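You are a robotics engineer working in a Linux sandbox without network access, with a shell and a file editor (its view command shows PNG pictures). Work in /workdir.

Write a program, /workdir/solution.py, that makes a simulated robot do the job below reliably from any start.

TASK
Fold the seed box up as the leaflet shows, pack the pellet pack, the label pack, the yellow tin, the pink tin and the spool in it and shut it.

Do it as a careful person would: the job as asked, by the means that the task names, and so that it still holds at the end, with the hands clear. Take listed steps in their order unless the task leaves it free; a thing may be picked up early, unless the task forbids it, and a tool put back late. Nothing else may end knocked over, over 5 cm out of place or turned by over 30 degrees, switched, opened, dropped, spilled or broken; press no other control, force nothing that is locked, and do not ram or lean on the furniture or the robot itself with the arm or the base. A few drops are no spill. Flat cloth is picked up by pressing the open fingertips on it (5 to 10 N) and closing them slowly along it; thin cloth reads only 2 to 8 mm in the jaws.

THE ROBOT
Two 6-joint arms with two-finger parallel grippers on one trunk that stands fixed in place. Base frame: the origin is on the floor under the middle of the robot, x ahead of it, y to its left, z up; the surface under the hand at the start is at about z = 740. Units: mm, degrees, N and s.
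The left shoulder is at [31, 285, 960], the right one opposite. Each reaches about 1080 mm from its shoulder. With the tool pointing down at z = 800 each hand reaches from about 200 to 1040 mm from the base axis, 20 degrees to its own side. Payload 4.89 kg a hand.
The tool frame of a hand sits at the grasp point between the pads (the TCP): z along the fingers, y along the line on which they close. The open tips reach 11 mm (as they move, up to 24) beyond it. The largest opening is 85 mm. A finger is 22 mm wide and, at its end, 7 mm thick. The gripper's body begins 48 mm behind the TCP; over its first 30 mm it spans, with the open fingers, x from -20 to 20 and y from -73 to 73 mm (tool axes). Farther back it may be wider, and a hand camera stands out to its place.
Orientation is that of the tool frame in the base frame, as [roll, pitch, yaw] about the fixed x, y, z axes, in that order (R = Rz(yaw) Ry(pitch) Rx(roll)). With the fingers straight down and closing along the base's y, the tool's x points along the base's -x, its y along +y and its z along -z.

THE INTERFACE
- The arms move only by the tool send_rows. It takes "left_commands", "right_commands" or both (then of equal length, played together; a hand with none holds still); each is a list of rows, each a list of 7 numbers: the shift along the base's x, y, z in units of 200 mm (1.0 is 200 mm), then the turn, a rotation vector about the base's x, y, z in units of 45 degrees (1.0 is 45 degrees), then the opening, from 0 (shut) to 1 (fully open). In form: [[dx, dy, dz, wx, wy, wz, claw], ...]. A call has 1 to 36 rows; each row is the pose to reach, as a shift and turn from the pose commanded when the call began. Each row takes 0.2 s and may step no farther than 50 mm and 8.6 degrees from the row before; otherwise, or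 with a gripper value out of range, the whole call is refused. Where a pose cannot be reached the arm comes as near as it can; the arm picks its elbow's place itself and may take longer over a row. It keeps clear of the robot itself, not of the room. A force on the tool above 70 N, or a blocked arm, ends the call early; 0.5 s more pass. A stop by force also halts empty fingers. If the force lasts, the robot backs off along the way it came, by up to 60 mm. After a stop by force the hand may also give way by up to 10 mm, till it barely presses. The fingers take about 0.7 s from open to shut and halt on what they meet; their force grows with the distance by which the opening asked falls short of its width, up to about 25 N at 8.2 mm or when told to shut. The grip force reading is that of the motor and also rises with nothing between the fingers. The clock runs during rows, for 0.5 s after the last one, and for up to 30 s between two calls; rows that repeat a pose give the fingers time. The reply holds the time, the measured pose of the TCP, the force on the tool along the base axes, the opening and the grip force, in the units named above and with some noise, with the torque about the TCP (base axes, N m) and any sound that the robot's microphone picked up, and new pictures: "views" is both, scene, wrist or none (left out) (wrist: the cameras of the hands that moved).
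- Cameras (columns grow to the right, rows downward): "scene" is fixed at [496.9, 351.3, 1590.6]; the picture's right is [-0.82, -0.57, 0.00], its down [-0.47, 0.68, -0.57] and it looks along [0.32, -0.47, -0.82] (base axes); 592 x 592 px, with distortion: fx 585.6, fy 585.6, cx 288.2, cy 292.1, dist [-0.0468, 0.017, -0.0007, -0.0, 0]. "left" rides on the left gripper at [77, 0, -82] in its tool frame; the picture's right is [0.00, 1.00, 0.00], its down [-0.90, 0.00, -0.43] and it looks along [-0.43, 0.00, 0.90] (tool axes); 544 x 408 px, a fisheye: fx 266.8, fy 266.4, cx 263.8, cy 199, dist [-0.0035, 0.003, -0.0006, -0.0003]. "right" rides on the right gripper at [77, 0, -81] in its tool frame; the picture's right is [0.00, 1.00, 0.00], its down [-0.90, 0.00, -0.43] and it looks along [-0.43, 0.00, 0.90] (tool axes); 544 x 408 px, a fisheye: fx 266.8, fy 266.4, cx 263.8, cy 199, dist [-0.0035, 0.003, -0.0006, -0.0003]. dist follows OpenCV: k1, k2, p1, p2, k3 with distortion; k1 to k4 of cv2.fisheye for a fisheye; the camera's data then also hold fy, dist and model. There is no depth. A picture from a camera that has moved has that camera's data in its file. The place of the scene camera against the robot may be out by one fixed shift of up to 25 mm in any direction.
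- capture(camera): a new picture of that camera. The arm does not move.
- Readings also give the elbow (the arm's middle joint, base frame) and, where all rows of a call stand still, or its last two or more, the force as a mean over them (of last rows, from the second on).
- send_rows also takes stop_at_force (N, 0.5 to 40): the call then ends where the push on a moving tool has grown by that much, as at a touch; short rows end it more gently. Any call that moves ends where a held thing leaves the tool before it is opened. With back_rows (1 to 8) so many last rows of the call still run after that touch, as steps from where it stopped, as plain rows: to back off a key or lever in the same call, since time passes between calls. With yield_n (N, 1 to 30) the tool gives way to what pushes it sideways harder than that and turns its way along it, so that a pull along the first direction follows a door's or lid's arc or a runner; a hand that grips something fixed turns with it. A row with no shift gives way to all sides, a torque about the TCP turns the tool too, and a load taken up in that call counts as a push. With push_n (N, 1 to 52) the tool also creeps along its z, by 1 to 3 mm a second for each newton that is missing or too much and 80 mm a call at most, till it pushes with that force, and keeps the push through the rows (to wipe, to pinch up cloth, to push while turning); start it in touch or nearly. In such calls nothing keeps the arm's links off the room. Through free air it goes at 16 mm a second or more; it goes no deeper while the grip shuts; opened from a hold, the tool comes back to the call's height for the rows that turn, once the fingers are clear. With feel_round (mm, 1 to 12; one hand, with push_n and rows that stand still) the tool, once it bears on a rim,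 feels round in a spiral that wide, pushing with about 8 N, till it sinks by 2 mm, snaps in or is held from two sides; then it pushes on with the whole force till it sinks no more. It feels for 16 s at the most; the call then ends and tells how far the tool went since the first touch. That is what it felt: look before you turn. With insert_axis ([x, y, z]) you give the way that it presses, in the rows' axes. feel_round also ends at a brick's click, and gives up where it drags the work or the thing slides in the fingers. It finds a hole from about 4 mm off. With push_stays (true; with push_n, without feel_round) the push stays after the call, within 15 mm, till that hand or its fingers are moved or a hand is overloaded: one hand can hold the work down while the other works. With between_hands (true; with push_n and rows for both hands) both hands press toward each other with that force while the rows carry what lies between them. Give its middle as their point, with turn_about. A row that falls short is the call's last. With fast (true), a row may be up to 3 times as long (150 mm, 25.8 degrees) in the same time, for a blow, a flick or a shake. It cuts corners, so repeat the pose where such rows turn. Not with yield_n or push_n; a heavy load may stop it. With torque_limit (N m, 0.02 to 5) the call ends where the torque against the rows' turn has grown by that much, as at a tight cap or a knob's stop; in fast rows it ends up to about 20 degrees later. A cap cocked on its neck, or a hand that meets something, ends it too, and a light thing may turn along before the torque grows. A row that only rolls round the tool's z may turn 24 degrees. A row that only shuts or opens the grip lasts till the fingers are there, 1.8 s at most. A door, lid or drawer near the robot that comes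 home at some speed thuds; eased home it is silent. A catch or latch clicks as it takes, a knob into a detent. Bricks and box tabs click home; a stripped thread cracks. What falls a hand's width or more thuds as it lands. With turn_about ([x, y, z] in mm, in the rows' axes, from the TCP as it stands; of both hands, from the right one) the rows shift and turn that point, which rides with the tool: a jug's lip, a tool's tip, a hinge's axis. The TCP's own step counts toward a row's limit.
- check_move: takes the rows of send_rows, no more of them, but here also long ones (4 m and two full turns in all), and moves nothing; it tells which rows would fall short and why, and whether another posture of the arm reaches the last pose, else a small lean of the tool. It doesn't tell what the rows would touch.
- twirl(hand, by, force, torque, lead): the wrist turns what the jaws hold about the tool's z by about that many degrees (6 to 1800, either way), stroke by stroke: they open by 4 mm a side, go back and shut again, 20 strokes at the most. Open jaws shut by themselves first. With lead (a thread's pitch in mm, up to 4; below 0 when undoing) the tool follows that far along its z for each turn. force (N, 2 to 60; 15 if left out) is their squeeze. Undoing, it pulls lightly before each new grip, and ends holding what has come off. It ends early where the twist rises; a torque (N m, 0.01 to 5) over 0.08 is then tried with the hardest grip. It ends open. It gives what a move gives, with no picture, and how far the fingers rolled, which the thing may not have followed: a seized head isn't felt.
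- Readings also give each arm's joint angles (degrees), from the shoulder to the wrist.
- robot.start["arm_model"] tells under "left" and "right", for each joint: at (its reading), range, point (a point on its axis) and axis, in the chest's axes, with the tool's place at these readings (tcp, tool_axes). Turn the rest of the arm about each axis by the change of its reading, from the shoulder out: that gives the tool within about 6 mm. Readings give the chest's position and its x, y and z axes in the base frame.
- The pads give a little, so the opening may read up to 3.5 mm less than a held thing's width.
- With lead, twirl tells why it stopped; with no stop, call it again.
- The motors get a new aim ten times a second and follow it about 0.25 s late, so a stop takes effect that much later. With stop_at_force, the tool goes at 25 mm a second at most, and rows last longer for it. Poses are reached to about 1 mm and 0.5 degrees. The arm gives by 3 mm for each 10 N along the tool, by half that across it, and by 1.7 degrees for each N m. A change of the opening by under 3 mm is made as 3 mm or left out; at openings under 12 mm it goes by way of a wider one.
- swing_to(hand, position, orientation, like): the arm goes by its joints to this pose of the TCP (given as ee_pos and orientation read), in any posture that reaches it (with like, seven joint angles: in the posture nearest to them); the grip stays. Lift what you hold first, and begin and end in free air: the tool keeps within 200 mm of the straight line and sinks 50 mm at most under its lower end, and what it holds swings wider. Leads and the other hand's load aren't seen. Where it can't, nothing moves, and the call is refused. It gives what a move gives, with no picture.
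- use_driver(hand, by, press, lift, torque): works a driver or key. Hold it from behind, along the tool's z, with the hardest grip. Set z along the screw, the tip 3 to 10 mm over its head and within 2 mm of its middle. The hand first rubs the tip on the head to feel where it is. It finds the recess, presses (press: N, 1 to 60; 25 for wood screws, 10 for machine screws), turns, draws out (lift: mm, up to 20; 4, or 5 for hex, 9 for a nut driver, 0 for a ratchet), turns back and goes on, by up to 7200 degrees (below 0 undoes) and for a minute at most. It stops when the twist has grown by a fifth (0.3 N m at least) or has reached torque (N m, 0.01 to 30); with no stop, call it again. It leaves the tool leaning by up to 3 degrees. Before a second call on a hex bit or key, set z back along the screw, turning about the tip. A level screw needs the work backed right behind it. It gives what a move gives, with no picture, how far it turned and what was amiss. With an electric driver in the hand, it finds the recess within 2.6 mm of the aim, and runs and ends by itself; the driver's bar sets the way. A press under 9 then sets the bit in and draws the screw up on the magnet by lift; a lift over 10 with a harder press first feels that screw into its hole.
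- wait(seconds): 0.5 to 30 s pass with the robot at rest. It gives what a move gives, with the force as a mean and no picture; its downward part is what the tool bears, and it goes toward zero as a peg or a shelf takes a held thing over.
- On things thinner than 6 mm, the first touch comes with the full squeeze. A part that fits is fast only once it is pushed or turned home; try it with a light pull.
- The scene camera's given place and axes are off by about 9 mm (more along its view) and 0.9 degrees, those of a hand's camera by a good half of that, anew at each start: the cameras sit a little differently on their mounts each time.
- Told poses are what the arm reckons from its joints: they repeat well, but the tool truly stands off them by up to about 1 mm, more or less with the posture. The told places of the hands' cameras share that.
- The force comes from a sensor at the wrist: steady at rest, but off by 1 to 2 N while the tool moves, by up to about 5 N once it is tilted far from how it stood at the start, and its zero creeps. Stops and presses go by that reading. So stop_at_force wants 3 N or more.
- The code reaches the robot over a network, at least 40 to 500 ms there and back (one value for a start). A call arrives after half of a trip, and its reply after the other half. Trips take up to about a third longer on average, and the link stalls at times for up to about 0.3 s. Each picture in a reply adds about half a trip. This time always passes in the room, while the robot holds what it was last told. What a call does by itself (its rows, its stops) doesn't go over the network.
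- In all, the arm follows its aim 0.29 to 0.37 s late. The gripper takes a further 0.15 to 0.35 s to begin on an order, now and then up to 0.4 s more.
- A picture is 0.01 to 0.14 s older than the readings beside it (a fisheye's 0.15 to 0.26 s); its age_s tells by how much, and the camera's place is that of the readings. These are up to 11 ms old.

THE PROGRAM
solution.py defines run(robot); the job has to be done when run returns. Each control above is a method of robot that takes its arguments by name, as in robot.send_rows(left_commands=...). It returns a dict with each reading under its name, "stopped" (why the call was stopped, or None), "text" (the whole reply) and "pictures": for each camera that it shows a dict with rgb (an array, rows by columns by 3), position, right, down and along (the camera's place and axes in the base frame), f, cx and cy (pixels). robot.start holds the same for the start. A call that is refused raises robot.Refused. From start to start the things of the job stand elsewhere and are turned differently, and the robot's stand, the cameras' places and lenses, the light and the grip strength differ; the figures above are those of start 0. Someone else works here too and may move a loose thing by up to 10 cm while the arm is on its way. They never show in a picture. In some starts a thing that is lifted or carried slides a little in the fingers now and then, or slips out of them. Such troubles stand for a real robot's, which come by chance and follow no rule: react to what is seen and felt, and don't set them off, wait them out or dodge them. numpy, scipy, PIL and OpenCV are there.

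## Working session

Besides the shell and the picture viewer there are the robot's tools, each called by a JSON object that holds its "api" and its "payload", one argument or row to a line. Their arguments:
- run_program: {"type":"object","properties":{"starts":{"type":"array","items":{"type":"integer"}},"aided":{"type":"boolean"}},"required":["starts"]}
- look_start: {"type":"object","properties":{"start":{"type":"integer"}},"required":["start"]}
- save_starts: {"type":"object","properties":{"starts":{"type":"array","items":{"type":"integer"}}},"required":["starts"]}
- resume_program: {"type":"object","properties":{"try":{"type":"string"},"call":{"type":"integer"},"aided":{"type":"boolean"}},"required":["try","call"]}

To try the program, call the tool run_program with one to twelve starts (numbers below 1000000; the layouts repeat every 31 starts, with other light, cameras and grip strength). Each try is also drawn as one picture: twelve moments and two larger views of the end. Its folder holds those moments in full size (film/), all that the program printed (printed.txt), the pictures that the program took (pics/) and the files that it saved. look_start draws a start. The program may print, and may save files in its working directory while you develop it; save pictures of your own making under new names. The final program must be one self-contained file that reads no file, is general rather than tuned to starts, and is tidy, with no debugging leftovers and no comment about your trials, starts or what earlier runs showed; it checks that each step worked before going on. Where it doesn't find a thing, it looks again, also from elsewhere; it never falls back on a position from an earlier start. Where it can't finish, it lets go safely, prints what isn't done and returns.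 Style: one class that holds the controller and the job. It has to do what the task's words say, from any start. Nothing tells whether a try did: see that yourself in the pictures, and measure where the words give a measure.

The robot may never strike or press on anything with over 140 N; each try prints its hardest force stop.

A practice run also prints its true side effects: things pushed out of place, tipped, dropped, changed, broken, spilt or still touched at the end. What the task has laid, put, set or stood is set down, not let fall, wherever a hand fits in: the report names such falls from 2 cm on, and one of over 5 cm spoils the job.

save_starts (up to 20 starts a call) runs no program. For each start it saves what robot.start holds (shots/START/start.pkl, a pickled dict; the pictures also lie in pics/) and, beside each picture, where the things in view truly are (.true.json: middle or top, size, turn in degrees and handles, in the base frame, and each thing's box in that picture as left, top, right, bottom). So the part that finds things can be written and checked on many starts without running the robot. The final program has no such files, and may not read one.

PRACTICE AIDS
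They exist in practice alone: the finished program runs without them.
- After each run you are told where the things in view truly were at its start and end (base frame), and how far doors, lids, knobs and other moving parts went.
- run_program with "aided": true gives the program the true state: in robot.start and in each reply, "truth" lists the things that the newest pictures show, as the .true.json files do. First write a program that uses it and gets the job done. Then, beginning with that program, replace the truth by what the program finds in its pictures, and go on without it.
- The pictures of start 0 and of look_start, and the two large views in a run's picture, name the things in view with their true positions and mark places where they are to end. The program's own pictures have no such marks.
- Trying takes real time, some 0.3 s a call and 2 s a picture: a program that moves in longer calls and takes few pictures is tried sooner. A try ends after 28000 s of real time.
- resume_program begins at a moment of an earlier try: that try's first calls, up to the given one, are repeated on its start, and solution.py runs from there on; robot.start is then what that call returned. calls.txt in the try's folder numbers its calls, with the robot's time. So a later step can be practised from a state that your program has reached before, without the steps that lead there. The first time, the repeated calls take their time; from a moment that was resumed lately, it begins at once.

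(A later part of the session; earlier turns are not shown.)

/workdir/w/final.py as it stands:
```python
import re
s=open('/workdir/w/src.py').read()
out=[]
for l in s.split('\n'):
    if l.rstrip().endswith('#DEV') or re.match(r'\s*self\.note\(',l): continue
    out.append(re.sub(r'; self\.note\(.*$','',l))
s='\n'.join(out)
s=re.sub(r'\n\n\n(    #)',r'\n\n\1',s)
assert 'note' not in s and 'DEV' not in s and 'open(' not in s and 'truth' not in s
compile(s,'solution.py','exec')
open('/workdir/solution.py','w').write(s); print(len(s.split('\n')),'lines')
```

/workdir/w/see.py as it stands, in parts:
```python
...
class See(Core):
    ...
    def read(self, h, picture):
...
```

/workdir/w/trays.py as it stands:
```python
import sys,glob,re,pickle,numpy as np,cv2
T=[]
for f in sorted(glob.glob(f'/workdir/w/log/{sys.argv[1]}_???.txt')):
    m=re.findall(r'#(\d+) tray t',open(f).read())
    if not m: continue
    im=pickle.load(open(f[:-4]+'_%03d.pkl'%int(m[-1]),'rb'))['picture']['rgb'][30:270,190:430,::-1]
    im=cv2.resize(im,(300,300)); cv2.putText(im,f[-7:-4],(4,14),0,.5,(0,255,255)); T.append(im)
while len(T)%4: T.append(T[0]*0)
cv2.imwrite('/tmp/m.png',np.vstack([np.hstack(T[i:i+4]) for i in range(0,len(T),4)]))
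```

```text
truly, at the end (base frame, mm): seed box wall top middle [753.0, -58.0, 793.0], turned to 88.8 degrees (shut 90.0, open 0.0); seed box front wall middle [753.0, -55.0, 767.0], turned to 89.4 degrees (shut 90.0, open 0.0); seed box right front ear middle [680.0, -60.0, 767.0], turned to 89.6 degrees (shut 90.0, open 0.0); seed box inner wall middle [753.0, -62.0, 768.0], turned to 90.4 degrees (shut 90.0, open 0.0); seed box lid flap middle [753.0, -67.0, 770.0], turned to 86.9 degrees (shut 90.0, open 0.0); seed box back wall middle [756.0, -229.0, 767.0], turned to 87.6 degrees (shut 90.0, open 0.0); seed box lid middle [754.0, -149.0, 792.0], turned to 92.8 degrees (shut 90.0, open 0.0); seed box right lid wing middle [658.0, -147.0, 772.0], turned to 91.7 degrees (shut 90.0, open 0.0); seed box right side middle [653.0, -144.0, 767.0], turned to 89.6 degrees (shut 90.0, open 0.0); seed box left side middle [856.0, -140.0, 767.0], turned to 89.6 degrees (shut 90.0, open 0.0)
truly, parts that move: seed box right back ear turns from 90 (shut) to 0 (open) degrees: 0 at the start, -40.2 to 168.1 on the way, 89.4 at the end; seed box right side turns from 90 (shut) to 0 (open) degrees: 0 at the start, 0 to 150 on the way, 89.6 at the end; seed box right lid wing turns from 90 (shut) to 0 (open) degrees: 0 at the start, 0 to 158.6 on the way, 91.7 at the end; seed box back wall turns from 90 (shut) to 0 (open) degrees: -0 at the start, -0.2 to 89.9 on the way, 87.6 at the end; seed box right front ear turns from 90 (shut) to 0 (open) degrees: -0 at the start, -40.3 to 163.6 on the way, 89.6 at the end; seed box lid turns from 90 (shut) to 0 (open) degrees: 0 at the start, -1.3 to 92.8 on the way, 92.8 at the end; seed box front wall turns from 90 (shut) to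 0 (open) degrees: -0 at the start, -0 to 90.7 on the way, 89.4 at the end; seed box wall top turns from 90 (shut) to 0 (open) degrees: -0 at the start, -0.1 to 98.2 on the way, 88.8 at the end
log 256

start 193: the program ran to its end; ended at 1062 s after 354 calls; force stops 0; side effects: none; picture: runs/081_start193/film.png
truly, at the start (base frame, mm): seed box middle [738.0, -172.0, 741.0], turned 158.0 degrees; pellet pack middle [793.0, 97.0, 752.0], turned -55.0 degrees; seed box inside top [738.0, -174.0, 743.0], turned 158.0 degrees; label pack middle [914.0, 144.0, 750.0], turned -55.0 degrees; yellow tin middle [947.0, -35.0, 751.0], turned 114.0 degrees; pink tin middle [770.0, 220.0, 751.0], turned 179.0 degrees; spool middle [695.0, 105.0, 753.0], turned 165.0 degrees; seed box right back ear middle [579.0, -228.0, 741.0], turned to 0.0 degrees (shut 90.0, open 0.0); seed box right side middle [620.0, -125.0, 741.0], turned to 0.0 degrees (shut 90.0, open 0.0); seed box back wall middle [696.0, -276.0, 741.0], turned to -0.0 degrees (shut 90.0, open 0.0); seed box right lid wing middle [547.0, -335.0, 741.0], turned to 0.0 degrees (shut 90.0, open 0.0); seed box lid middle [656.0, -375.0, 741.0], turned to -0.0 degrees (shut 90.0, open 0.0); seed box right front ear middle [663.0, -20.0, 741.0], turned to -0.0 degrees (shut 90.0, open 0.0); seed box front wall middle [780.0, -68.0, 741.0], turned to -0.0 degrees (shut 90.0, open 0.0); seed box left back ear middle [814.0, -323.0, 741.0], turned to 0.0 degrees (shut 90.0, open 0.0); seed box left side middle [856.0, -220.0, 741.0], turned to 0.0 degrees (shut 90.0, open 0.0)
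truly, at the end (base frame, mm): seed box middle [704.0, -139.0, 741.0], turned -180.0 degrees; seed box wall top middle [704.0, -56.0, 793.0], turned to 90.2 degrees (shut 90.0, open 0.0); seed box front wall middle [704.0, -52.0, 767.0], turned to 89.4 degrees (shut 90.0, open 0.0); seed box right front ear middle [632.0, -56.0, 767.0], turned to 89.6 degrees (shut 90.0, open 0.0); seed box lid flap middle [704.0, -64.0, 772.0], turned to 87.5 degrees (shut 90.0, open 0.0); seed box inner wall middle [704.0, -59.0, 767.0], turned to 89.0 degrees (shut 90.0, open 0.0); seed box back wall middle [704.0, -227.0, 767.0], turned to 87.5 degrees (shut 90.0, open 0.0); seed box lid middle [704.0, -146.0, 793.0], turned to 92.1 degrees (shut 90.0, open 0.0); seed box right lid wing middle [609.0, -143.0, 773.0], turned to 94.1 degrees (shut 90.0, open 0.0); seed box right side middle [603.0, -139.0, 767.0], turned to 90.4 degrees (shut 90.0, open 0.0); seed box left side middle [806.0, -139.0, 767.0], turned to 89.7 degrees (shut 90.0, open 0.0)
truly, parts that move: seed box right back ear turns from 90 (shut) to 0 (open) degrees: 0 at the start, -46.3 to 169.4 on the way, 89.5 at the end; seed box right side turns from 90 (shut) to 0 (open) degrees: 0 at the start, 0 to 151.4 on the way, 90.4 at the end; seed box back wall turns from 90 (shut) to 0 (open) degrees: -0 at the start, -0.1 to 89.5 on the way, 87.5 at the end; seed box right lid wing turns from 90 (shut) to 0 (open) degrees: 0 at the start, 0 to 160.8 on the way, 94.1 at the end; seed box lid turns from 90 (shut) to 0 (open) degrees: -0 at the start, -1.4 to 92.1 on the way, 92.1 at the end; seed box right front ear turns from 90 (shut) to 0 (open) degrees: -0 at the start, -46.3 to 164.1 on the way, 89.6 at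 the end; seed box front wall turns from 90 (shut) to 0 (open) degrees: -0 at the start, -0 to 90.5 on the way, 89.4 at the end; seed box left back ear turns from 90 (shut) to 0 (open) degrees: 0 at the start, -49.4 to 168.2 on the way, 89.4 at the end
log 958

start 194: the program ran to its end; ended at 986 s after 371 calls; force stops 0; side effects: none; picture: runs/081_start194/film.png
truly, at the start (base frame, mm): seed box middle [802.0, -141.0, 741.0], turned -177.0 degrees; pellet pack middle [635.0, 17.0, 752.0], turned -171.0 degrees; seed box inside top [802.0, -143.0, 743.0], turned -177.0 degrees; label pack middle [806.0, 192.0, 750.0], turned 17.0 degrees; yellow tin middle [668.0, 204.0, 751.0], turned 99.0 degrees; pink tin middle [931.0, 175.0, 751.0], turned -73.0 degrees; spool middle [1038.0, 201.0, 753.0], turned 36.0 degrees; seed box right back ear middle [682.0, -260.0, 741.0], turned to 0.0 degrees (shut 90.0, open 0.0); seed box right lid wing middle [699.0, -370.0, 741.0], turned to 0.0 degrees (shut 90.0, open 0.0); seed box right side middle [675.0, -148.0, 741.0], turned to 0.0 degrees (shut 90.0, open 0.0); seed box back wall middle [809.0, -253.0, 741.0], turned to -0.0 degrees (shut 90.0, open 0.0); seed box lid middle [815.0, -360.0, 741.0], turned to 0.0 degrees (shut 90.0, open 0.0); seed box right front ear middle [669.0, -36.0, 741.0], turned to -0.0 degrees (shut 90.0, open 0.0); seed box lid flap middle [821.0, -462.0, 741.0], turned to 0.0 degrees (shut 90.0, open 0.0); seed box front wall middle [795.0, -29.0, 741.0], turned to -0.0 degrees (shut 90.0, open 0.0); seed box left back ear middle [936.0, -245.0, 741.0], turned to 0.0 degrees (shut 90.0, open 0.0)
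truly, at the end (base frame, mm): seed box middle [705.0, -144.0, 741.0], turned -178.0 degrees; seed box wall top middle [703.0, -61.0, 793.0], turned to 88.6 degrees (shut 90.0, open 0.0); seed box front wall middle [703.0, -57.0, 767.0], turned to 89.4 degrees (shut 90.0, open 0.0); seed box lid flap middle [703.0, -69.0, 774.0], turned to 88.0 degrees (shut 90.0, open 0.0); seed box right front ear middle [630.0, -63.0, 767.0], turned to 89.6 degrees (shut 90.0, open 0.0); seed box back wall middle [708.0, -232.0, 767.0], turned to 87.5 degrees (shut 90.0, open 0.0); seed box lid middle [706.0, -151.0, 794.0], turned to 91.5 degrees (shut 90.0, open 0.0); seed box right lid wing middle [610.0, -151.0, 774.0], turned to 93.3 degrees (shut 90.0, open 0.0); seed box right side middle [604.0, -147.0, 767.0], turned to 89.4 degrees (shut 90.0, open 0.0); seed box left lid wing middle [801.0, -145.0, 774.0], turned to 94.4 degrees (shut 90.0, open 0.0); seed box left side middle [807.0, -141.0, 767.0], turned to 89.3 degrees (shut 90.0, open 0.0)
truly, parts that move: seed box right back ear turns from 90 (shut) to 0 (open) degrees: 0 at the start, -48.1 to 167.7 on the way, 89.4 at the end; seed box right lid wing turns from 90 (shut) to 0 (open) degrees: 0 at the start, 0 to 161.2 on the way, 93.3 at the end; seed box right side turns from 90 (shut) to 0 (open) degrees: 0 at the start, 0 to 151.9 on the way, 89.4 at the end; seed box back wall turns from 90 (shut) to 0 (open) degrees: -0 at the start, -0.1 to 89.4 on the way, 87.5 at the end; seed box lid turns from 90 (shut) to 0 (open) degrees: 0 at the start, -1.5 to 91.5 on the way, 91.5 at the end; seed box right front ear turns from 90 (shut) to 0 (open) degrees: -0 at the start, -48.1 to 165 on the way, 89.6 at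 the end; seed box lid flap turns from 90 (shut) to 0 (open) degrees: 0 at the start, 0 to 116.2 on the way, 88 at the end; seed box front wall turns from 90 (shut) to 0 (open) degrees: -0 at the start, -0 to 90.5 on the way, 89.4 at the end
log 203

start 195: the program ran to its end; ended at 935 s after 362 calls; force stops 0; side effects: none; picture: runs/081_start195/film.png
truly, at the start (base frame, mm): seed box middle [752.0, -245.0, 741.0], turned 173.0 degrees; pellet pack middle [655.0, 28.0, 752.0], turned -159.0 degrees; seed box inside top [752.0, -246.0, 743.0], turned 173.0 degrees; label pack middle [860.0, 242.0, 750.0], turned 96.0 degrees; yellow tin middle [898.0, 76.0, 751.0], turned -42.0 degrees; pink tin middle [952.0, -24.0, 751.0], turned 1.0 degrees; spool middle [638.0, 169.0, 753.0], turned 156.0 degrees; seed box right back ear middle [612.0, -340.0, 741.0], turned to 0.0 degrees (shut 90.0, open 0.0); seed box right lid wing middle [608.0, -451.0, 741.0], turned to 0.0 degrees (shut 90.0, open 0.0); seed box right side middle [626.0, -229.0, 741.0], turned to 0.0 degrees (shut 90.0, open 0.0); seed box back wall middle [738.0, -356.0, 741.0], turned to -0.0 degrees (shut 90.0, open 0.0); seed box lid middle [725.0, -462.0, 741.0], turned to 0.0 degrees (shut 90.0, open 0.0); seed box right front ear middle [640.0, -117.0, 741.0], turned to -0.0 degrees (shut 90.0, open 0.0); seed box lid flap middle [712.0, -564.0, 741.0], turned to 0.0 degrees (shut 90.0, open 0.0); seed box left back ear middle [864.0, -371.0, 741.0], turned to 0.0 degrees (shut 90.0, open 0.0); seed box front wall middle [766.0, -133.0, 741.0], turned to -0.0 degrees (shut 90.0, open 0.0)
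truly, at the end (base frame, mm): seed box middle [705.0, -140.0, 741.0], turned 180.0 degrees; seed box wall top middle [705.0, -57.0, 793.0], turned to 87.3 degrees (shut 90.0, open 0.0); seed box front wall middle [705.0, -54.0, 767.0], turned to 89.4 degrees (shut 90.0, open 0.0); seed box lid flap middle [705.0, -65.0, 772.0], turned to 87.4 degrees (shut 90.0, open 0.0); seed box inner wall middle [705.0, -61.0, 768.0], turned to 91.9 degrees (shut 90.0, open 0.0); seed box back wall middle [705.0, -228.0, 767.0], turned to 87.5 degrees (shut 90.0, open 0.0); seed box lid middle [705.0, -148.0, 793.0], turned to 92.2 degrees (shut 90.0, open 0.0); seed box right lid wing middle [608.0, -144.0, 773.0], turned to 92.2 degrees (shut 90.0, open 0.0); seed box right side middle [603.0, -140.0, 767.0], turned to 90.2 degrees (shut 90.0, open 0.0); seed box left lid wing middle [800.0, -144.0, 773.0], turned to 93.9 degrees (shut 90.0, open 0.0); seed box left side middle [806.0, -141.0, 767.0], turned to 89.5 degrees (shut 90.0, open 0.0)
truly, parts that move: seed box right back ear turns from 90 (shut) to 0 (open) degrees: 0 at the start, -41.9 to 168.5 on the way, 89.5 at the end; seed box right lid wing turns from 90 (shut) to 0 (open) degrees: 0 at the start, 0 to 159.3 on the way, 92.2 at the end; seed box right side turns from 90 (shut) to 0 (open) degrees: 0 at the start, 0 to 150.4 on the way, 90.2 at the end; seed box back wall turns from 90 (shut) to 0 (open) degrees: -0 at the start, -0.2 to 90.2 on the way, 87.5 at the end; seed box lid turns from 90 (shut) to 0 (open) degrees: 0 at the start, -1.3 to 92.3 on the way, 92.2 at the end; seed box right front ear turns from 90 (shut) to 0 (open) degrees: -0 at the start, -41.9 to 163.4 on the way, 89.6 at the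 end; seed box lid flap turns from 90 (shut) to 0 (open) degrees: 0 at the start, 0 to 120.1 on the way, 87.4 at the end; seed box left back ear turns from 90 (shut) to 0 (open) degrees: 0 at the start, -41.3 to 167.3 on the way, 89.4 at the end
log 428

start 196: the program ran to its end; ended at 988 s after 396 calls; force stops 0; side effects: none; picture: runs/081_start196/film.png
truly, at the start (base frame, mm): seed box middle [811.0, -220.0, 741.0], turned -176.0 degrees; pellet pack middle [809.0, 80.0, 752.0], turned -169.0 degrees; seed box inside top [811.0, -221.0, 743.0], turned -176.0 degrees; label pack middle [893.0, 164.0, 750.0], turned 152.0 degrees; yellow tin middle [694.0, 239.0, 751.0], turned 22.0 degrees; pink tin middle [659.0, 34.0, 751.0], turned 125.0 degrees; spool middle [850.0, 262.0, 753.0], turned -145.0 degrees; seed box right side middle [685.0, -229.0, 741.0], turned to 0.0 degrees (shut 90.0, open 0.0); seed box right front ear middle [676.0, -117.0, 741.0], turned to -0.0 degrees (shut 90.0, open 0.0); seed box right back ear middle [693.0, -340.0, 741.0], turned to 0.0 degrees (shut 90.0, open 0.0); seed box front wall middle [803.0, -108.0, 741.0], turned to -0.0 degrees (shut 90.0, open 0.0); seed box wall top middle [801.0, -79.0, 741.0], turned to -0.0 degrees (shut 90.0, open 0.0); seed box right lid wing middle [711.0, -450.0, 741.0], turned to 0.0 degrees (shut 90.0, open 0.0); seed box inner wall middle [799.0, -51.0, 741.0], turned to -0.0 degrees (shut 90.0, open 0.0); seed box back wall middle [820.0, -332.0, 741.0], turned to -0.0 degrees (shut 90.0, open 0.0)
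truly, at the end (base frame, mm): seed box middle [705.0, -138.0, 741.0], turned 180.0 degrees; seed box wall top middle [706.0, -55.0, 793.0], turned to 88.4 degrees (shut 90.0, open 0.0); seed box front wall middle [706.0, -52.0, 767.0], turned to 89.4 degrees (shut 90.0, open 0.0); seed box right front ear middle [634.0, -55.0, 767.0], turned to 89.6 degrees (shut 90.0, open 0.0); seed box lid flap middle [706.0, -63.0, 772.0], turned to 87.4 degrees (shut 90.0, open 0.0); seed box inner wall middle [706.0, -59.0, 768.0], turned to 90.8 degrees (shut 90.0, open 0.0); seed box back wall middle [705.0, -226.0, 767.0], turned to 87.5 degrees (shut 90.0, open 0.0); seed box lid middle [705.0, -146.0, 793.0], turned to 92.2 degrees (shut 90.0, open 0.0); seed box right lid wing middle [610.0, -142.0, 773.0], turned to 94.3 degrees (shut 90.0, open 0.0); seed box right side middle [604.0, -138.0, 767.0], turned to 90.4 degrees (shut 90.0, open 0.0); seed box left lid wing middle [801.0, -143.0, 773.0], turned to 94.4 degrees (shut 90.0, open 0.0); seed box left side middle [807.0, -139.0, 767.0], turned to 89.3 degrees (shut 90.0, open 0.0)
truly, parts that move: seed box right side turns from 90 (shut) to 0 (open) degrees: 0 at the start, 0 to 153.7 on the way, 90.4 at the end; seed box right front ear turns from 90 (shut) to 0 (open) degrees: -0 at the start, -53.9 to 162.8 on the way, 89.6 at the end; seed box right back ear turns from 90 (shut) to 0 (open) degrees: 0 at the start, -53.8 to 168.1 on the way, 89.5 at the end; seed box front wall turns from 90 (shut) to 0 (open) degrees: -0 at the start, -0 to 90.6 on the way, 89.4 at the end; seed box wall top turns from 90 (shut) to 0 (open) degrees: -0 at the start, -0.1 to 98.1 on the way, 88.4 at the end; seed box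 right lid wing turns from 90 (shut) to 0 (open) degrees: 0 at the start, 0 to 162.5 on the way, 94.3 at the end; seed box inner wall turns from 90 (shut) to 0 (open) degrees: -0 at the start, -0 to 109.8 on the way, 90.8 at the end; seed box back wall turns from 90 (shut) to 0 (open) degrees: -0 at the start, -0 to 89.3 on the way, 87.5 at the end
log 318

start 198: the program ran to its end; ended at 1009 s after 396 calls; force stops 0; side effects: none; picture: runs/081_start198/film.png
truly, at the start (base frame, mm): seed box middle [734.0, -289.0, 741.0], turned 168.0 degrees; pellet pack middle [855.0, 35.0, 752.0], turned -15.0 degrees; seed box inside top [733.0, -290.0, 743.0], turned 168.0 degrees; label pack middle [694.0, 192.0, 750.0], turned -121.0 degrees; yellow tin middle [717.0, -10.0, 751.0], turned -137.0 degrees; pink tin middle [900.0, 142.0, 751.0], turned -179.0 degrees; spool middle [696.0, 69.0, 753.0], turned 13.0 degrees; seed box right side middle [609.0, -263.0, 741.0], turned to 0.0 degrees (shut 90.0, open 0.0); seed box right front ear middle [633.0, -152.0, 741.0], turned to -0.0 degrees (shut 90.0, open 0.0); seed box right back ear middle [586.0, -372.0, 741.0], turned to 0.0 degrees (shut 90.0, open 0.0); seed box front wall middle [757.0, -179.0, 741.0], turned to -0.0 degrees (shut 90.0, open 0.0); seed box back wall middle [710.0, -399.0, 741.0], turned to -0.0 degrees (shut 90.0, open 0.0); seed box wall top middle [763.0, -151.0, 741.0], turned to -0.0 degrees (shut 90.0, open 0.0); seed box inner wall middle [769.0, -123.0, 741.0], turned to -0.0 degrees (shut 90.0, open 0.0); seed box right lid wing middle [573.0, -482.0, 741.0], turned to 0.0 degrees (shut 90.0, open 0.0); seed box lid middle [688.0, -503.0, 741.0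], turned to 0.0 degrees (shut 90.0, open 0.0)
truly, at the end (base frame, mm): seed box middle [705.0, -143.0, 741.0], turned -178.0 degrees; seed box wall top middle [703.0, -59.0, 793.0], turned to 90.2 degrees (shut 90.0, open 0.0); seed box front wall middle [702.0, -56.0, 767.0], turned to 89.4 degrees (shut 90.0, open 0.0); seed box right front ear middle [630.0, -61.0, 767.0], turned to 89.6 degrees (shut 90.0, open 0.0); seed box inner wall middle [703.0, -63.0, 767.0], turned to 89.0 degrees (shut 90.0, open 0.0); seed box lid flap middle [703.0, -67.0, 769.0], turned to 87.7 degrees (shut 90.0, open 0.0); seed box back wall middle [707.0, -230.0, 767.0], turned to 88.6 degrees (shut 90.0, open 0.0); seed box lid middle [705.0, -149.0, 791.0], turned to 92.3 degrees (shut 90.0, open 0.0); seed box right lid wing middle [610.0, -149.0, 771.0], turned to 95.2 degrees (shut 90.0, open 0.0); seed box right side middle [603.0, -146.0, 767.0], turned to 89.4 degrees (shut 90.0, open 0.0); seed box left side middle [807.0, -140.0, 767.0], turned to 89.4 degrees (shut 90.0, open 0.0)
truly, parts that move: seed box right side turns from 90 (shut) to 0 (open) degrees: 0 at the start, 0 to 153 on the way, 89.4 at the end; seed box right front ear turns from 90 (shut) to 0 (open) degrees: -0 at the start, -52 to 164.3 on the way, 89.6 at the end; seed box right back ear turns from 90 (shut) to 0 (open) degrees: 0 at the start, -52 to 167.6 on the way, 89.5 at the end; seed box front wall turns from 90 (shut) to 0 (open) degrees: -0 at the start, -0 to 90.5 on the way, 89.4 at the end; seed box back wall turns from 90 (shut) to 0 (open) degrees: -0 at the start, -0.1 to 89.6 on the way, 88.6 at the end; seed box wall top turns from 90 (shut) to 0 (open) degrees: -0 at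 the start, -0.1 to 98 on the way, 90.2 at the end; seed box inner wall turns from 90 (shut) to 0 (open) degrees: -0 at the start, -0 to 108.9 on the way, 89 at the end; seed box right lid wing turns from 90 (shut) to 0 (open) degrees: 0 at the start, 0 to 163.5 on the way, 95.2 at the end
log 509
The spool has slipped out of the fingers.

start 201: the program ran to its end; ended at 868 s after 351 calls; force stops 0; side effects: none; picture: runs/081_start201/film.png
truly, at the start (base frame, mm): seed box middle [756.0, -291.0, 741.0], turned 161.0 degrees; pellet pack middle [766.0, 197.0, 752.0], turned 130.0 degrees; seed box inside top [756.0, -293.0, 743.0], turned 161.0 degrees; label pack middle [934.0, 8.0, 750.0], turned -6.0 degrees; yellow tin middle [737.0, 81.0, 751.0], turned -47.0 degrees; pink tin middle [838.0, -19.0, 751.0], turned 175.0 degrees; spool middle [651.0, 155.0, 753.0], turned -26.0 degrees; seed box right side middle [636.0, -249.0, 741.0], turned to 0.0 degrees (shut 90.0, open 0.0); seed box right back ear middle [599.0, -354.0, 741.0], turned to 0.0 degrees (shut 90.0, open 0.0); seed box right front ear middle [674.0, -143.0, 741.0], turned to -0.0 degrees (shut 90.0, open 0.0); seed box right lid wing middle [572.0, -462.0, 741.0], turned to 0.0 degrees (shut 90.0, open 0.0); seed box back wall middle [719.0, -397.0, 741.0], turned to -0.0 degrees (shut 90.0, open 0.0); seed box front wall middle [794.0, -185.0, 741.0], turned to -0.0 degrees (shut 90.0, open 0.0); seed box lid middle [683.0, -498.0, 741.0], turned to -0.0 degrees (shut 90.0, open 0.0)
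truly, at the end (base frame, mm): seed box middle [705.0, -141.0, 741.0], turned -178.0 degrees; seed box wall top middle [702.0, -57.0, 793.0], turned to 87.5 degrees (shut 90.0, open 0.0); seed box front wall middle [702.0, -54.0, 767.0], turned to 89.4 degrees (shut 90.0, open 0.0); seed box lid flap middle [702.0, -66.0, 776.0], turned to 88.4 degrees (shut 90.0, open 0.0); seed box right front ear middle [630.0, -60.0, 767.0], turned to 89.6 degrees (shut 90.0, open 0.0); seed box inner wall middle [702.0, -61.0, 768.0], turned to 91.7 degrees (shut 90.0, open 0.0); seed box back wall middle [708.0, -228.0, 767.0], turned to 87.4 degrees (shut 90.0, open 0.0); seed box lid middle [705.0, -148.0, 795.0], turned to 91.1 degrees (shut 90.0, open 0.0); seed box right lid wing middle [609.0, -147.0, 775.0], turned to 93.3 degrees (shut 90.0, open 0.0); seed box right side middle [603.0, -144.0, 767.0], turned to 89.3 degrees (shut 90.0, open 0.0); seed box left lid wing middle [801.0, -141.0, 775.0], turned to 93.5 degrees (shut 90.0, open 0.0); seed box left side middle [806.0, -138.0, 767.0], turned to 89.3 degrees (shut 90.0, open 0.0)
truly, parts that move: seed box right side turns from 90 (shut) to 0 (open) degrees: 0 at the start, 0 to 151.7 on the way, 89.3 at the end; seed box right back ear turns from 90 (shut) to 0 (open) degrees: 0 at the start, -46.9 to 167.3 on the way, 89.4 at the end; seed box right front ear turns from 90 (shut) to 0 (open) degrees: -0 at the start, -47 to 163.6 on the way, 89.6 at the end; seed box right lid wing turns from 90 (shut) to 0 (open) degrees: 0 at the start, 0 to 161.6 on the way, 93.3 at the end; seed box back wall turns from 90 (shut) to 0 (open) degrees: -0 at the start, -0 to 89.7 on the way, 87.4 at the end; seed box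 front wall turns from 90 (shut) to 0 (open) degrees: -0 at the start, -0 to 90.8 on the way, 89.4 at the end; seed box lid turns from 90 (shut) to 0 (open) degrees: -0 at the start, -1.5 to 91.3 on the way, 91.1 at the end; seed box wall top turns from 90 (shut) to 0 (open) degrees: -0 at the start, -0 to 98.1 on the way, 87.5 at the end
log 011

start 202: the program ran to its end; ended at 923 s after 352 calls; force stops 0; side effects: none; picture: runs/081_start202/film.png
truly, at the start (base frame, mm): seed box middle [810.0, -233.0, 741.0], turned 172.0 degrees; pellet pack middle [944.0, 91.0, 752.0], turned 174.0 degrees; seed box inside top [810.0, -235.0, 743.0], turned 172.0 degrees; label pack middle [805.0, 76.0, 750.0], turned 102.0 degrees; yellow tin middle [641.0, 38.0, 751.0], turned 128.0 degrees; pink tin middle [668.0, 126.0, 751.0], turned 106.0 degrees; spool middle [833.0, 232.0, 753.0], turned -177.0 degrees; seed box right side middle [684.0, -216.0, 741.0], turned to 0.0 degrees (shut 90.0, open 0.0); seed box right back ear middle [669.0, -326.0, 741.0], turned to 0.0 degrees (shut 90.0, open 0.0); seed box right front ear middle [700.0, -104.0, 741.0], turned to -0.0 degrees (shut 90.0, open 0.0); seed box back wall middle [795.0, -345.0, 741.0], turned to -0.0 degrees (shut 90.0, open 0.0); seed box front wall middle [826.0, -122.0, 741.0], turned to -0.0 degrees (shut 90.0, open 0.0); seed box wall top middle [830.0, -94.0, 741.0], turned to -0.0 degrees (shut 90.0, open 0.0); seed box right lid wing middle [664.0, -438.0, 741.0], turned to 0.0 degrees (shut 90.0, open 0.0); seed box inner wall middle [834.0, -66.0, 741.0], turned to -0.0 degrees (shut 90.0, open 0.0); seed box lid middle [780.0, -451.0, 741.0], turned to 0.0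 degrees (shut 90.0, open 0.0)
truly, at the end (base frame, mm): seed box middle [705.0, -138.0, 741.0], turned 180.0 degrees; seed box wall top middle [705.0, -54.0, 793.0], turned to 86.9 degrees (shut 90.0, open 0.0); seed box front wall middle [705.0, -51.0, 767.0], turned to 89.4 degrees (shut 90.0, open 0.0); seed box right front ear middle [633.0, -54.0, 767.0], turned to 89.6 degrees (shut 90.0, open 0.0); seed box lid flap middle [705.0, -63.0, 772.0], turned to 87.4 degrees (shut 90.0, open 0.0); seed box inner wall middle [705.0, -58.0, 768.0], turned to 92.3 degrees (shut 90.0, open 0.0); seed box back wall middle [705.0, -226.0, 767.0], turned to 87.5 degrees (shut 90.0, open 0.0); seed box lid middle [705.0, -145.0, 793.0], turned to 92.2 degrees (shut 90.0, open 0.0); seed box right lid wing middle [609.0, -141.0, 773.0], turned to 92.4 degrees (shut 90.0, open 0.0); seed box right side middle [603.0, -138.0, 767.0], turned to 90.2 degrees (shut 90.0, open 0.0); seed box left lid wing middle [800.0, -142.0, 773.0], turned to 94.4 degrees (shut 90.0, open 0.0); seed box left side middle [807.0, -138.0, 767.0], turned to 89.4 degrees (shut 90.0, open 0.0)
truly, parts that move: seed box right side turns from 90 (shut) to 0 (open) degrees: 0 at the start, 0 to 152.7 on the way, 90.2 at the end; seed box right back ear turns from 90 (shut) to 0 (open) degrees: 0 at the start, -51.1 to 168.6 on the way, 89.5 at the end; seed box right front ear turns from 90 (shut) to 0 (open) degrees: -0 at the start, -51.1 to 163.3 on the way, 89.6 at the end; seed box back wall turns from 90 (shut) to 0 (open) degrees: -0 at the start, -0.1 to 89.5 on the way, 87.5 at the end; seed box front wall turns from 90 (shut) to 0 (open) degrees: -0 at the start, -0 to 90.5 on the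 way, 89.4 at the end; seed box wall top turns from 90 (shut) to 0 (open) degrees: -0 at the start, -0.1 to 98 on the way, 86.9 at the end; seed box right lid wing turns from 90 (shut) to 0 (open) degrees: 0 at the start, 0 to 159.3 on the way, 92.4 at the end; seed box inner wall turns from 90 (shut) to 0 (open) degrees: -0 at the start, -0 to 109 on the way, 92.3 at the end
log 496

start 204: the program ran to its end; ended at 885 s after 351 calls; force stops 0; side effects: none; picture: runs/081_start204/film.png
truly, at the start (base frame, mm): seed box middle [776.0, -158.0, 741.0], turned 179.0 degrees; pellet pack middle [830.0, 189.0, 752.0], turned -130.0 degrees; seed box inside top [776.0, -160.0, 743.0], turned 179.0 degrees; label pack middle [652.0, 338.0, 750.0], turned 66.0 degrees; yellow tin middle [726.0, 146.0, 751.0], turned -21.0 degrees; pink tin middle [867.0, 94.0, 751.0], turned 3.0 degrees; spool middle [762.0, 295.0, 753.0], turned 96.0 degrees; seed box right side middle [649.0, -156.0, 741.0], turned to 0.0 degrees (shut 90.0, open 0.0); seed box right back ear middle [647.0, -268.0, 741.0], turned to 0.0 degrees (shut 90.0, open 0.0); seed box back wall middle [774.0, -270.0, 741.0], turned to -0.0 degrees (shut 90.0, open 0.0); seed box right front ear middle [651.0, -43.0, 741.0], turned to -0.0 degrees (shut 90.0, open 0.0); seed box right lid wing middle [655.0, -379.0, 741.0], turned to 0.0 degrees (shut 90.0, open 0.0); seed box front wall middle [778.0, -46.0, 741.0], turned to -0.0 degrees (shut 90.0, open 0.0); seed box lid middle [772.0, -377.0, 741.0], turned to 0.0 degrees (shut 90.0, open 0.0); seed box wall top middle [779.0, -17.0, 741.0], turned to -0.0 degrees (shut 90.0, open 0.0); seed box left side middle [903.0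, -161.0, 741.0], turned to 0.0 degrees (shut 90.0, open 0.0)
truly, at the end (base frame, mm): seed box middle [705.0, -143.0, 741.0], turned -179.0 degrees; seed box wall top middle [705.0, -59.0, 793.0], turned to 88.7 degrees (shut 90.0, open 0.0); seed box lid flap middle [705.0, -67.0, 777.0], turned to 88.8 degrees (shut 90.0, open 0.0); seed box front wall middle [705.0, -56.0, 767.0], turned to 89.4 degrees (shut 90.0, open 0.0); seed box right front ear middle [632.0, -60.0, 767.0], turned to 89.6 degrees (shut 90.0, open 0.0); seed box back wall middle [706.0, -230.0, 767.0], turned to 87.4 degrees (shut 90.0, open 0.0); seed box lid middle [705.0, -150.0, 795.0], turned to 90.5 degrees (shut 90.0, open 0.0); seed box right lid wing middle [610.0, -147.0, 776.0], turned to 94.1 degrees (shut 90.0, open 0.0); seed box right side middle [604.0, -144.0, 767.0], turned to 89.3 degrees (shut 90.0, open 0.0); seed box left side middle [807.0, -142.0, 767.0], turned to 89.3 degrees (shut 90.0, open 0.0)
truly, parts that move: seed box right side turns from 90 (shut) to 0 (open) degrees: 0 at the start, 0 to 152.6 on the way, 89.3 at the end; seed box right back ear turns from 90 (shut) to 0 (open) degrees: 0 at the start, -50.4 to 166.8 on the way, 89.4 at the end; seed box back wall turns from 90 (shut) to 0 (open) degrees: -0 at the start, -0.1 to 90.5 on the way, 87.4 at the end; seed box right front ear turns from 90 (shut) to 0 (open) degrees: -0 at the start, -50.5 to 163.8 on the way, 89.6 at the end; seed box right lid wing turns from 90 (shut) to 0 (open) degrees: 0 at the start, 0 to 162.2 on the way, 94.1 at the end; seed box front wall turns from 90 (shut) to 0 (open) degrees: -0 at the start, -0 to 90.7 on the way, 89.4 at the end; seed box lid turns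 from 90 (shut) to 0 (open) degrees: 0 at the start, -1.5 to 90.7 on the way, 90.5 at the end; seed box wall top turns from 90 (shut) to 0 (open) degrees: -0 at the start, -0 to 98.2 on the way, 88.7 at the end
log 469
```

```bash
cd /workdir/w; python trays.py 081; for f in log/081_???.txt; do echo "$f rolls $(grep -c 'rolled' $f) rolling $(grep -c 'rolling' $f) rims $(grep -c ' rim t' $f) grips $(grep -c gripped $f) g-aim: $(grep rolling $f | sed 's/.* g//' | tr '\n' ' ')"; done; sed -n '/=== pack/,/=== shut/p' log/081_509.txt | grep -E "stop t|spool" | cut -c1-140; grep -h "table edge t=[0-9]* [a-z]" log/081_*.txt | awk '{print $(NF-1)}' | tr -d '[]' | sort -n | uniq -c | tr '\n' ';'
```

```text
log/081_011.txt rolls 1 rolling 4 rims 1 grips 5 g-aim: 52.8 50.8 47.2 41.2 
log/081_203.txt rolls 1 rolling 4 rims 1 grips 6 g-aim: 54.0 51.2 46.4 40.8 
log/081_247.txt rolls 1 rolling 4 rims 1 grips 5 g-aim: 53.2 50.8 46.8 40.8 
log/081_256.txt rolls 1 rolling 4 rims 1 grips 5 g-aim: 54.4 51.7 46.8 41.2 
log/081_318.txt rolls 1 rolling 6 rims 2 grips 5 g-aim: 52.4 58.3 53.5 50.9 46.0 41.2 
log/081_368.txt rolls 1 rolling 4 rims 1 grips 6 g-aim: 53.6 50.8 46.7 41.2 
log/081_396.txt rolls 1 rolling 4 rims 1 grips 5 g-aim: 53.3 49.9 48.4 39.5 
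log/081_428.txt rolls 1 rolling 4 rims 1 grips 6 g-aim: 53.2 50.4 47.6 41.2 
log/081_469.txt rolls 1 rolling 4 rims 1 grips 5 g-aim: 54.3 51.3 46.4 41.6 
log/081_496.txt rolls 1 rolling 4 rims 1 grips 5 g-aim: 54.4 51.1 47.5 42.0 
log/081_509.txt rolls 1 rolling 4 rims 1 grips 8 g-aim: 54.0 50.9 48.4 39.1 
log/081_958.txt rolls 1 rolling 4 rims 1 grips 5 g-aim: 54.0 51.2 46.4 41.6 
#336 thing t=844 spool 1.05 [697.6  68.8   3.6] err ? 
#340 table edge t=851 spool [0.] 75
#341 stop t=854 | L [  -2.8 -150.3   77.1] e[0. 0. 0.] F[-0.2 -0.6 -0.8] g36.8 | R [ 43.1 319.6 250.1] e[0. 0. 0.] F[ 0.5 -0.1 -0.3] g0.0
#345 tray t=860 spool 0.21 [70.4 49.8]
#350 thing t=868 spool 1.15 [665.5  34.2   1.3] err ? 
#354 thing t=873 spool 1.12 [667.2  34.8   1.4] err ? 
#358 table edge t=880 spool [1.] 66
#368 tray t=901 spool 0.78 [61.5 31.7]
      4 -1.;      7 -0.5;     15 0.;     11 0.5;     16 1.;      4 1.5;      3 2.;      2 2.5;      1 3.5;      1 6.5;
```

View /tmp/m.png

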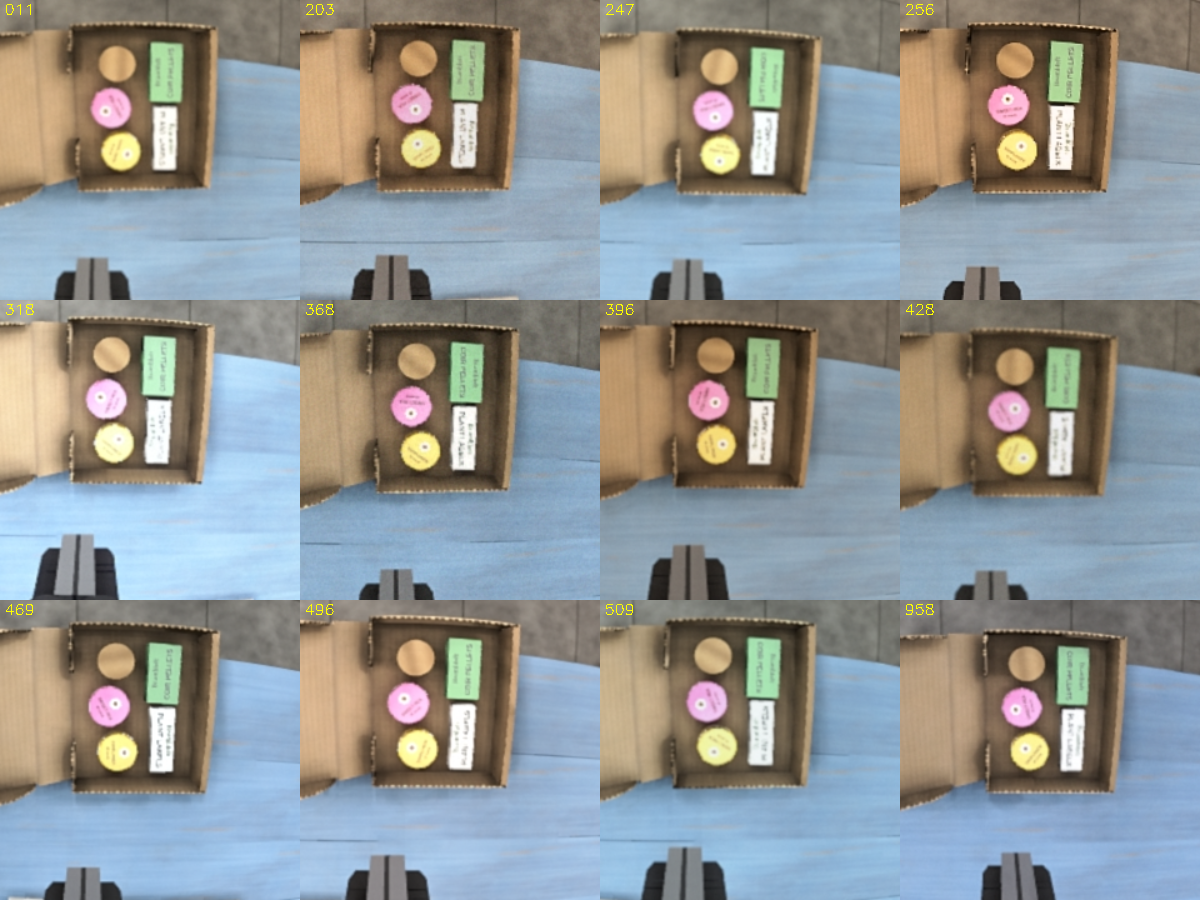

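```bash
cd /workdir/w && python final.py && awk 'length>120' ../solution.py | wc -l && cp ../solution.py final_082.py && python -c "import ast;ast.parse(open('/workdir/solution.py').read());print('ok')" && wc ../solution.py && grep -n "^class \|^def \|^import \|^from " ../solution.py; python -m pyflakes ../solution.py 2>&1 | head
```

```text
1404 lines
0
ok
 1403  8655 68244 ../solution.py
11:import re
12:from collections import namedtuple
13:from contextlib import suppress
15:import cv2
16:import numpy as np
17:from scipy.ndimage import map_coordinates
18:from scipy.spatial.transform import Rotation
82:class Failed(Exception):
86:class Slipped(Failed):
92:def sin(angle):
96:def cos(angle):
100:def wrap(angle):
104:def azimuth(v):
108:def unit(v):
112:def turn(vector):
116:def turn_of(R):
120:def frame(z, x):
127:def overreach(opening):
132:def tip_pose(tip, R, opening=0):
136:def tip_of(q):
140:def shifted(q, shift):
144:def poses_between(h, a, b, step, swing):
167:def slab(corners, height):
171:def placed(solids, place):
176:def box_solids(folds):
193:def thing_solids(thing, place):
201:def outside(solids, eye, rays):
213:def gap(solids, points):
221:def lens(picture, angle):
225:def pixel_rays(picture, pixels):
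234:def ray_pixels(picture, rays):
240:def viewpoint(sight, mount):
246:def on_table(eye, rays):
250:def tints(picture):
256:def table_tint(picture):
263:def colour_masks(tint):
277:def outline(picture, tint, ground):
295:def ring(inner, outer):
303:def blur(image, kernel):
307:def adjust(residuals, guess, spread, gates):
319:class SeedBoxJob:
1402:def run(robot):
python3.13: No module named pyflakes
```

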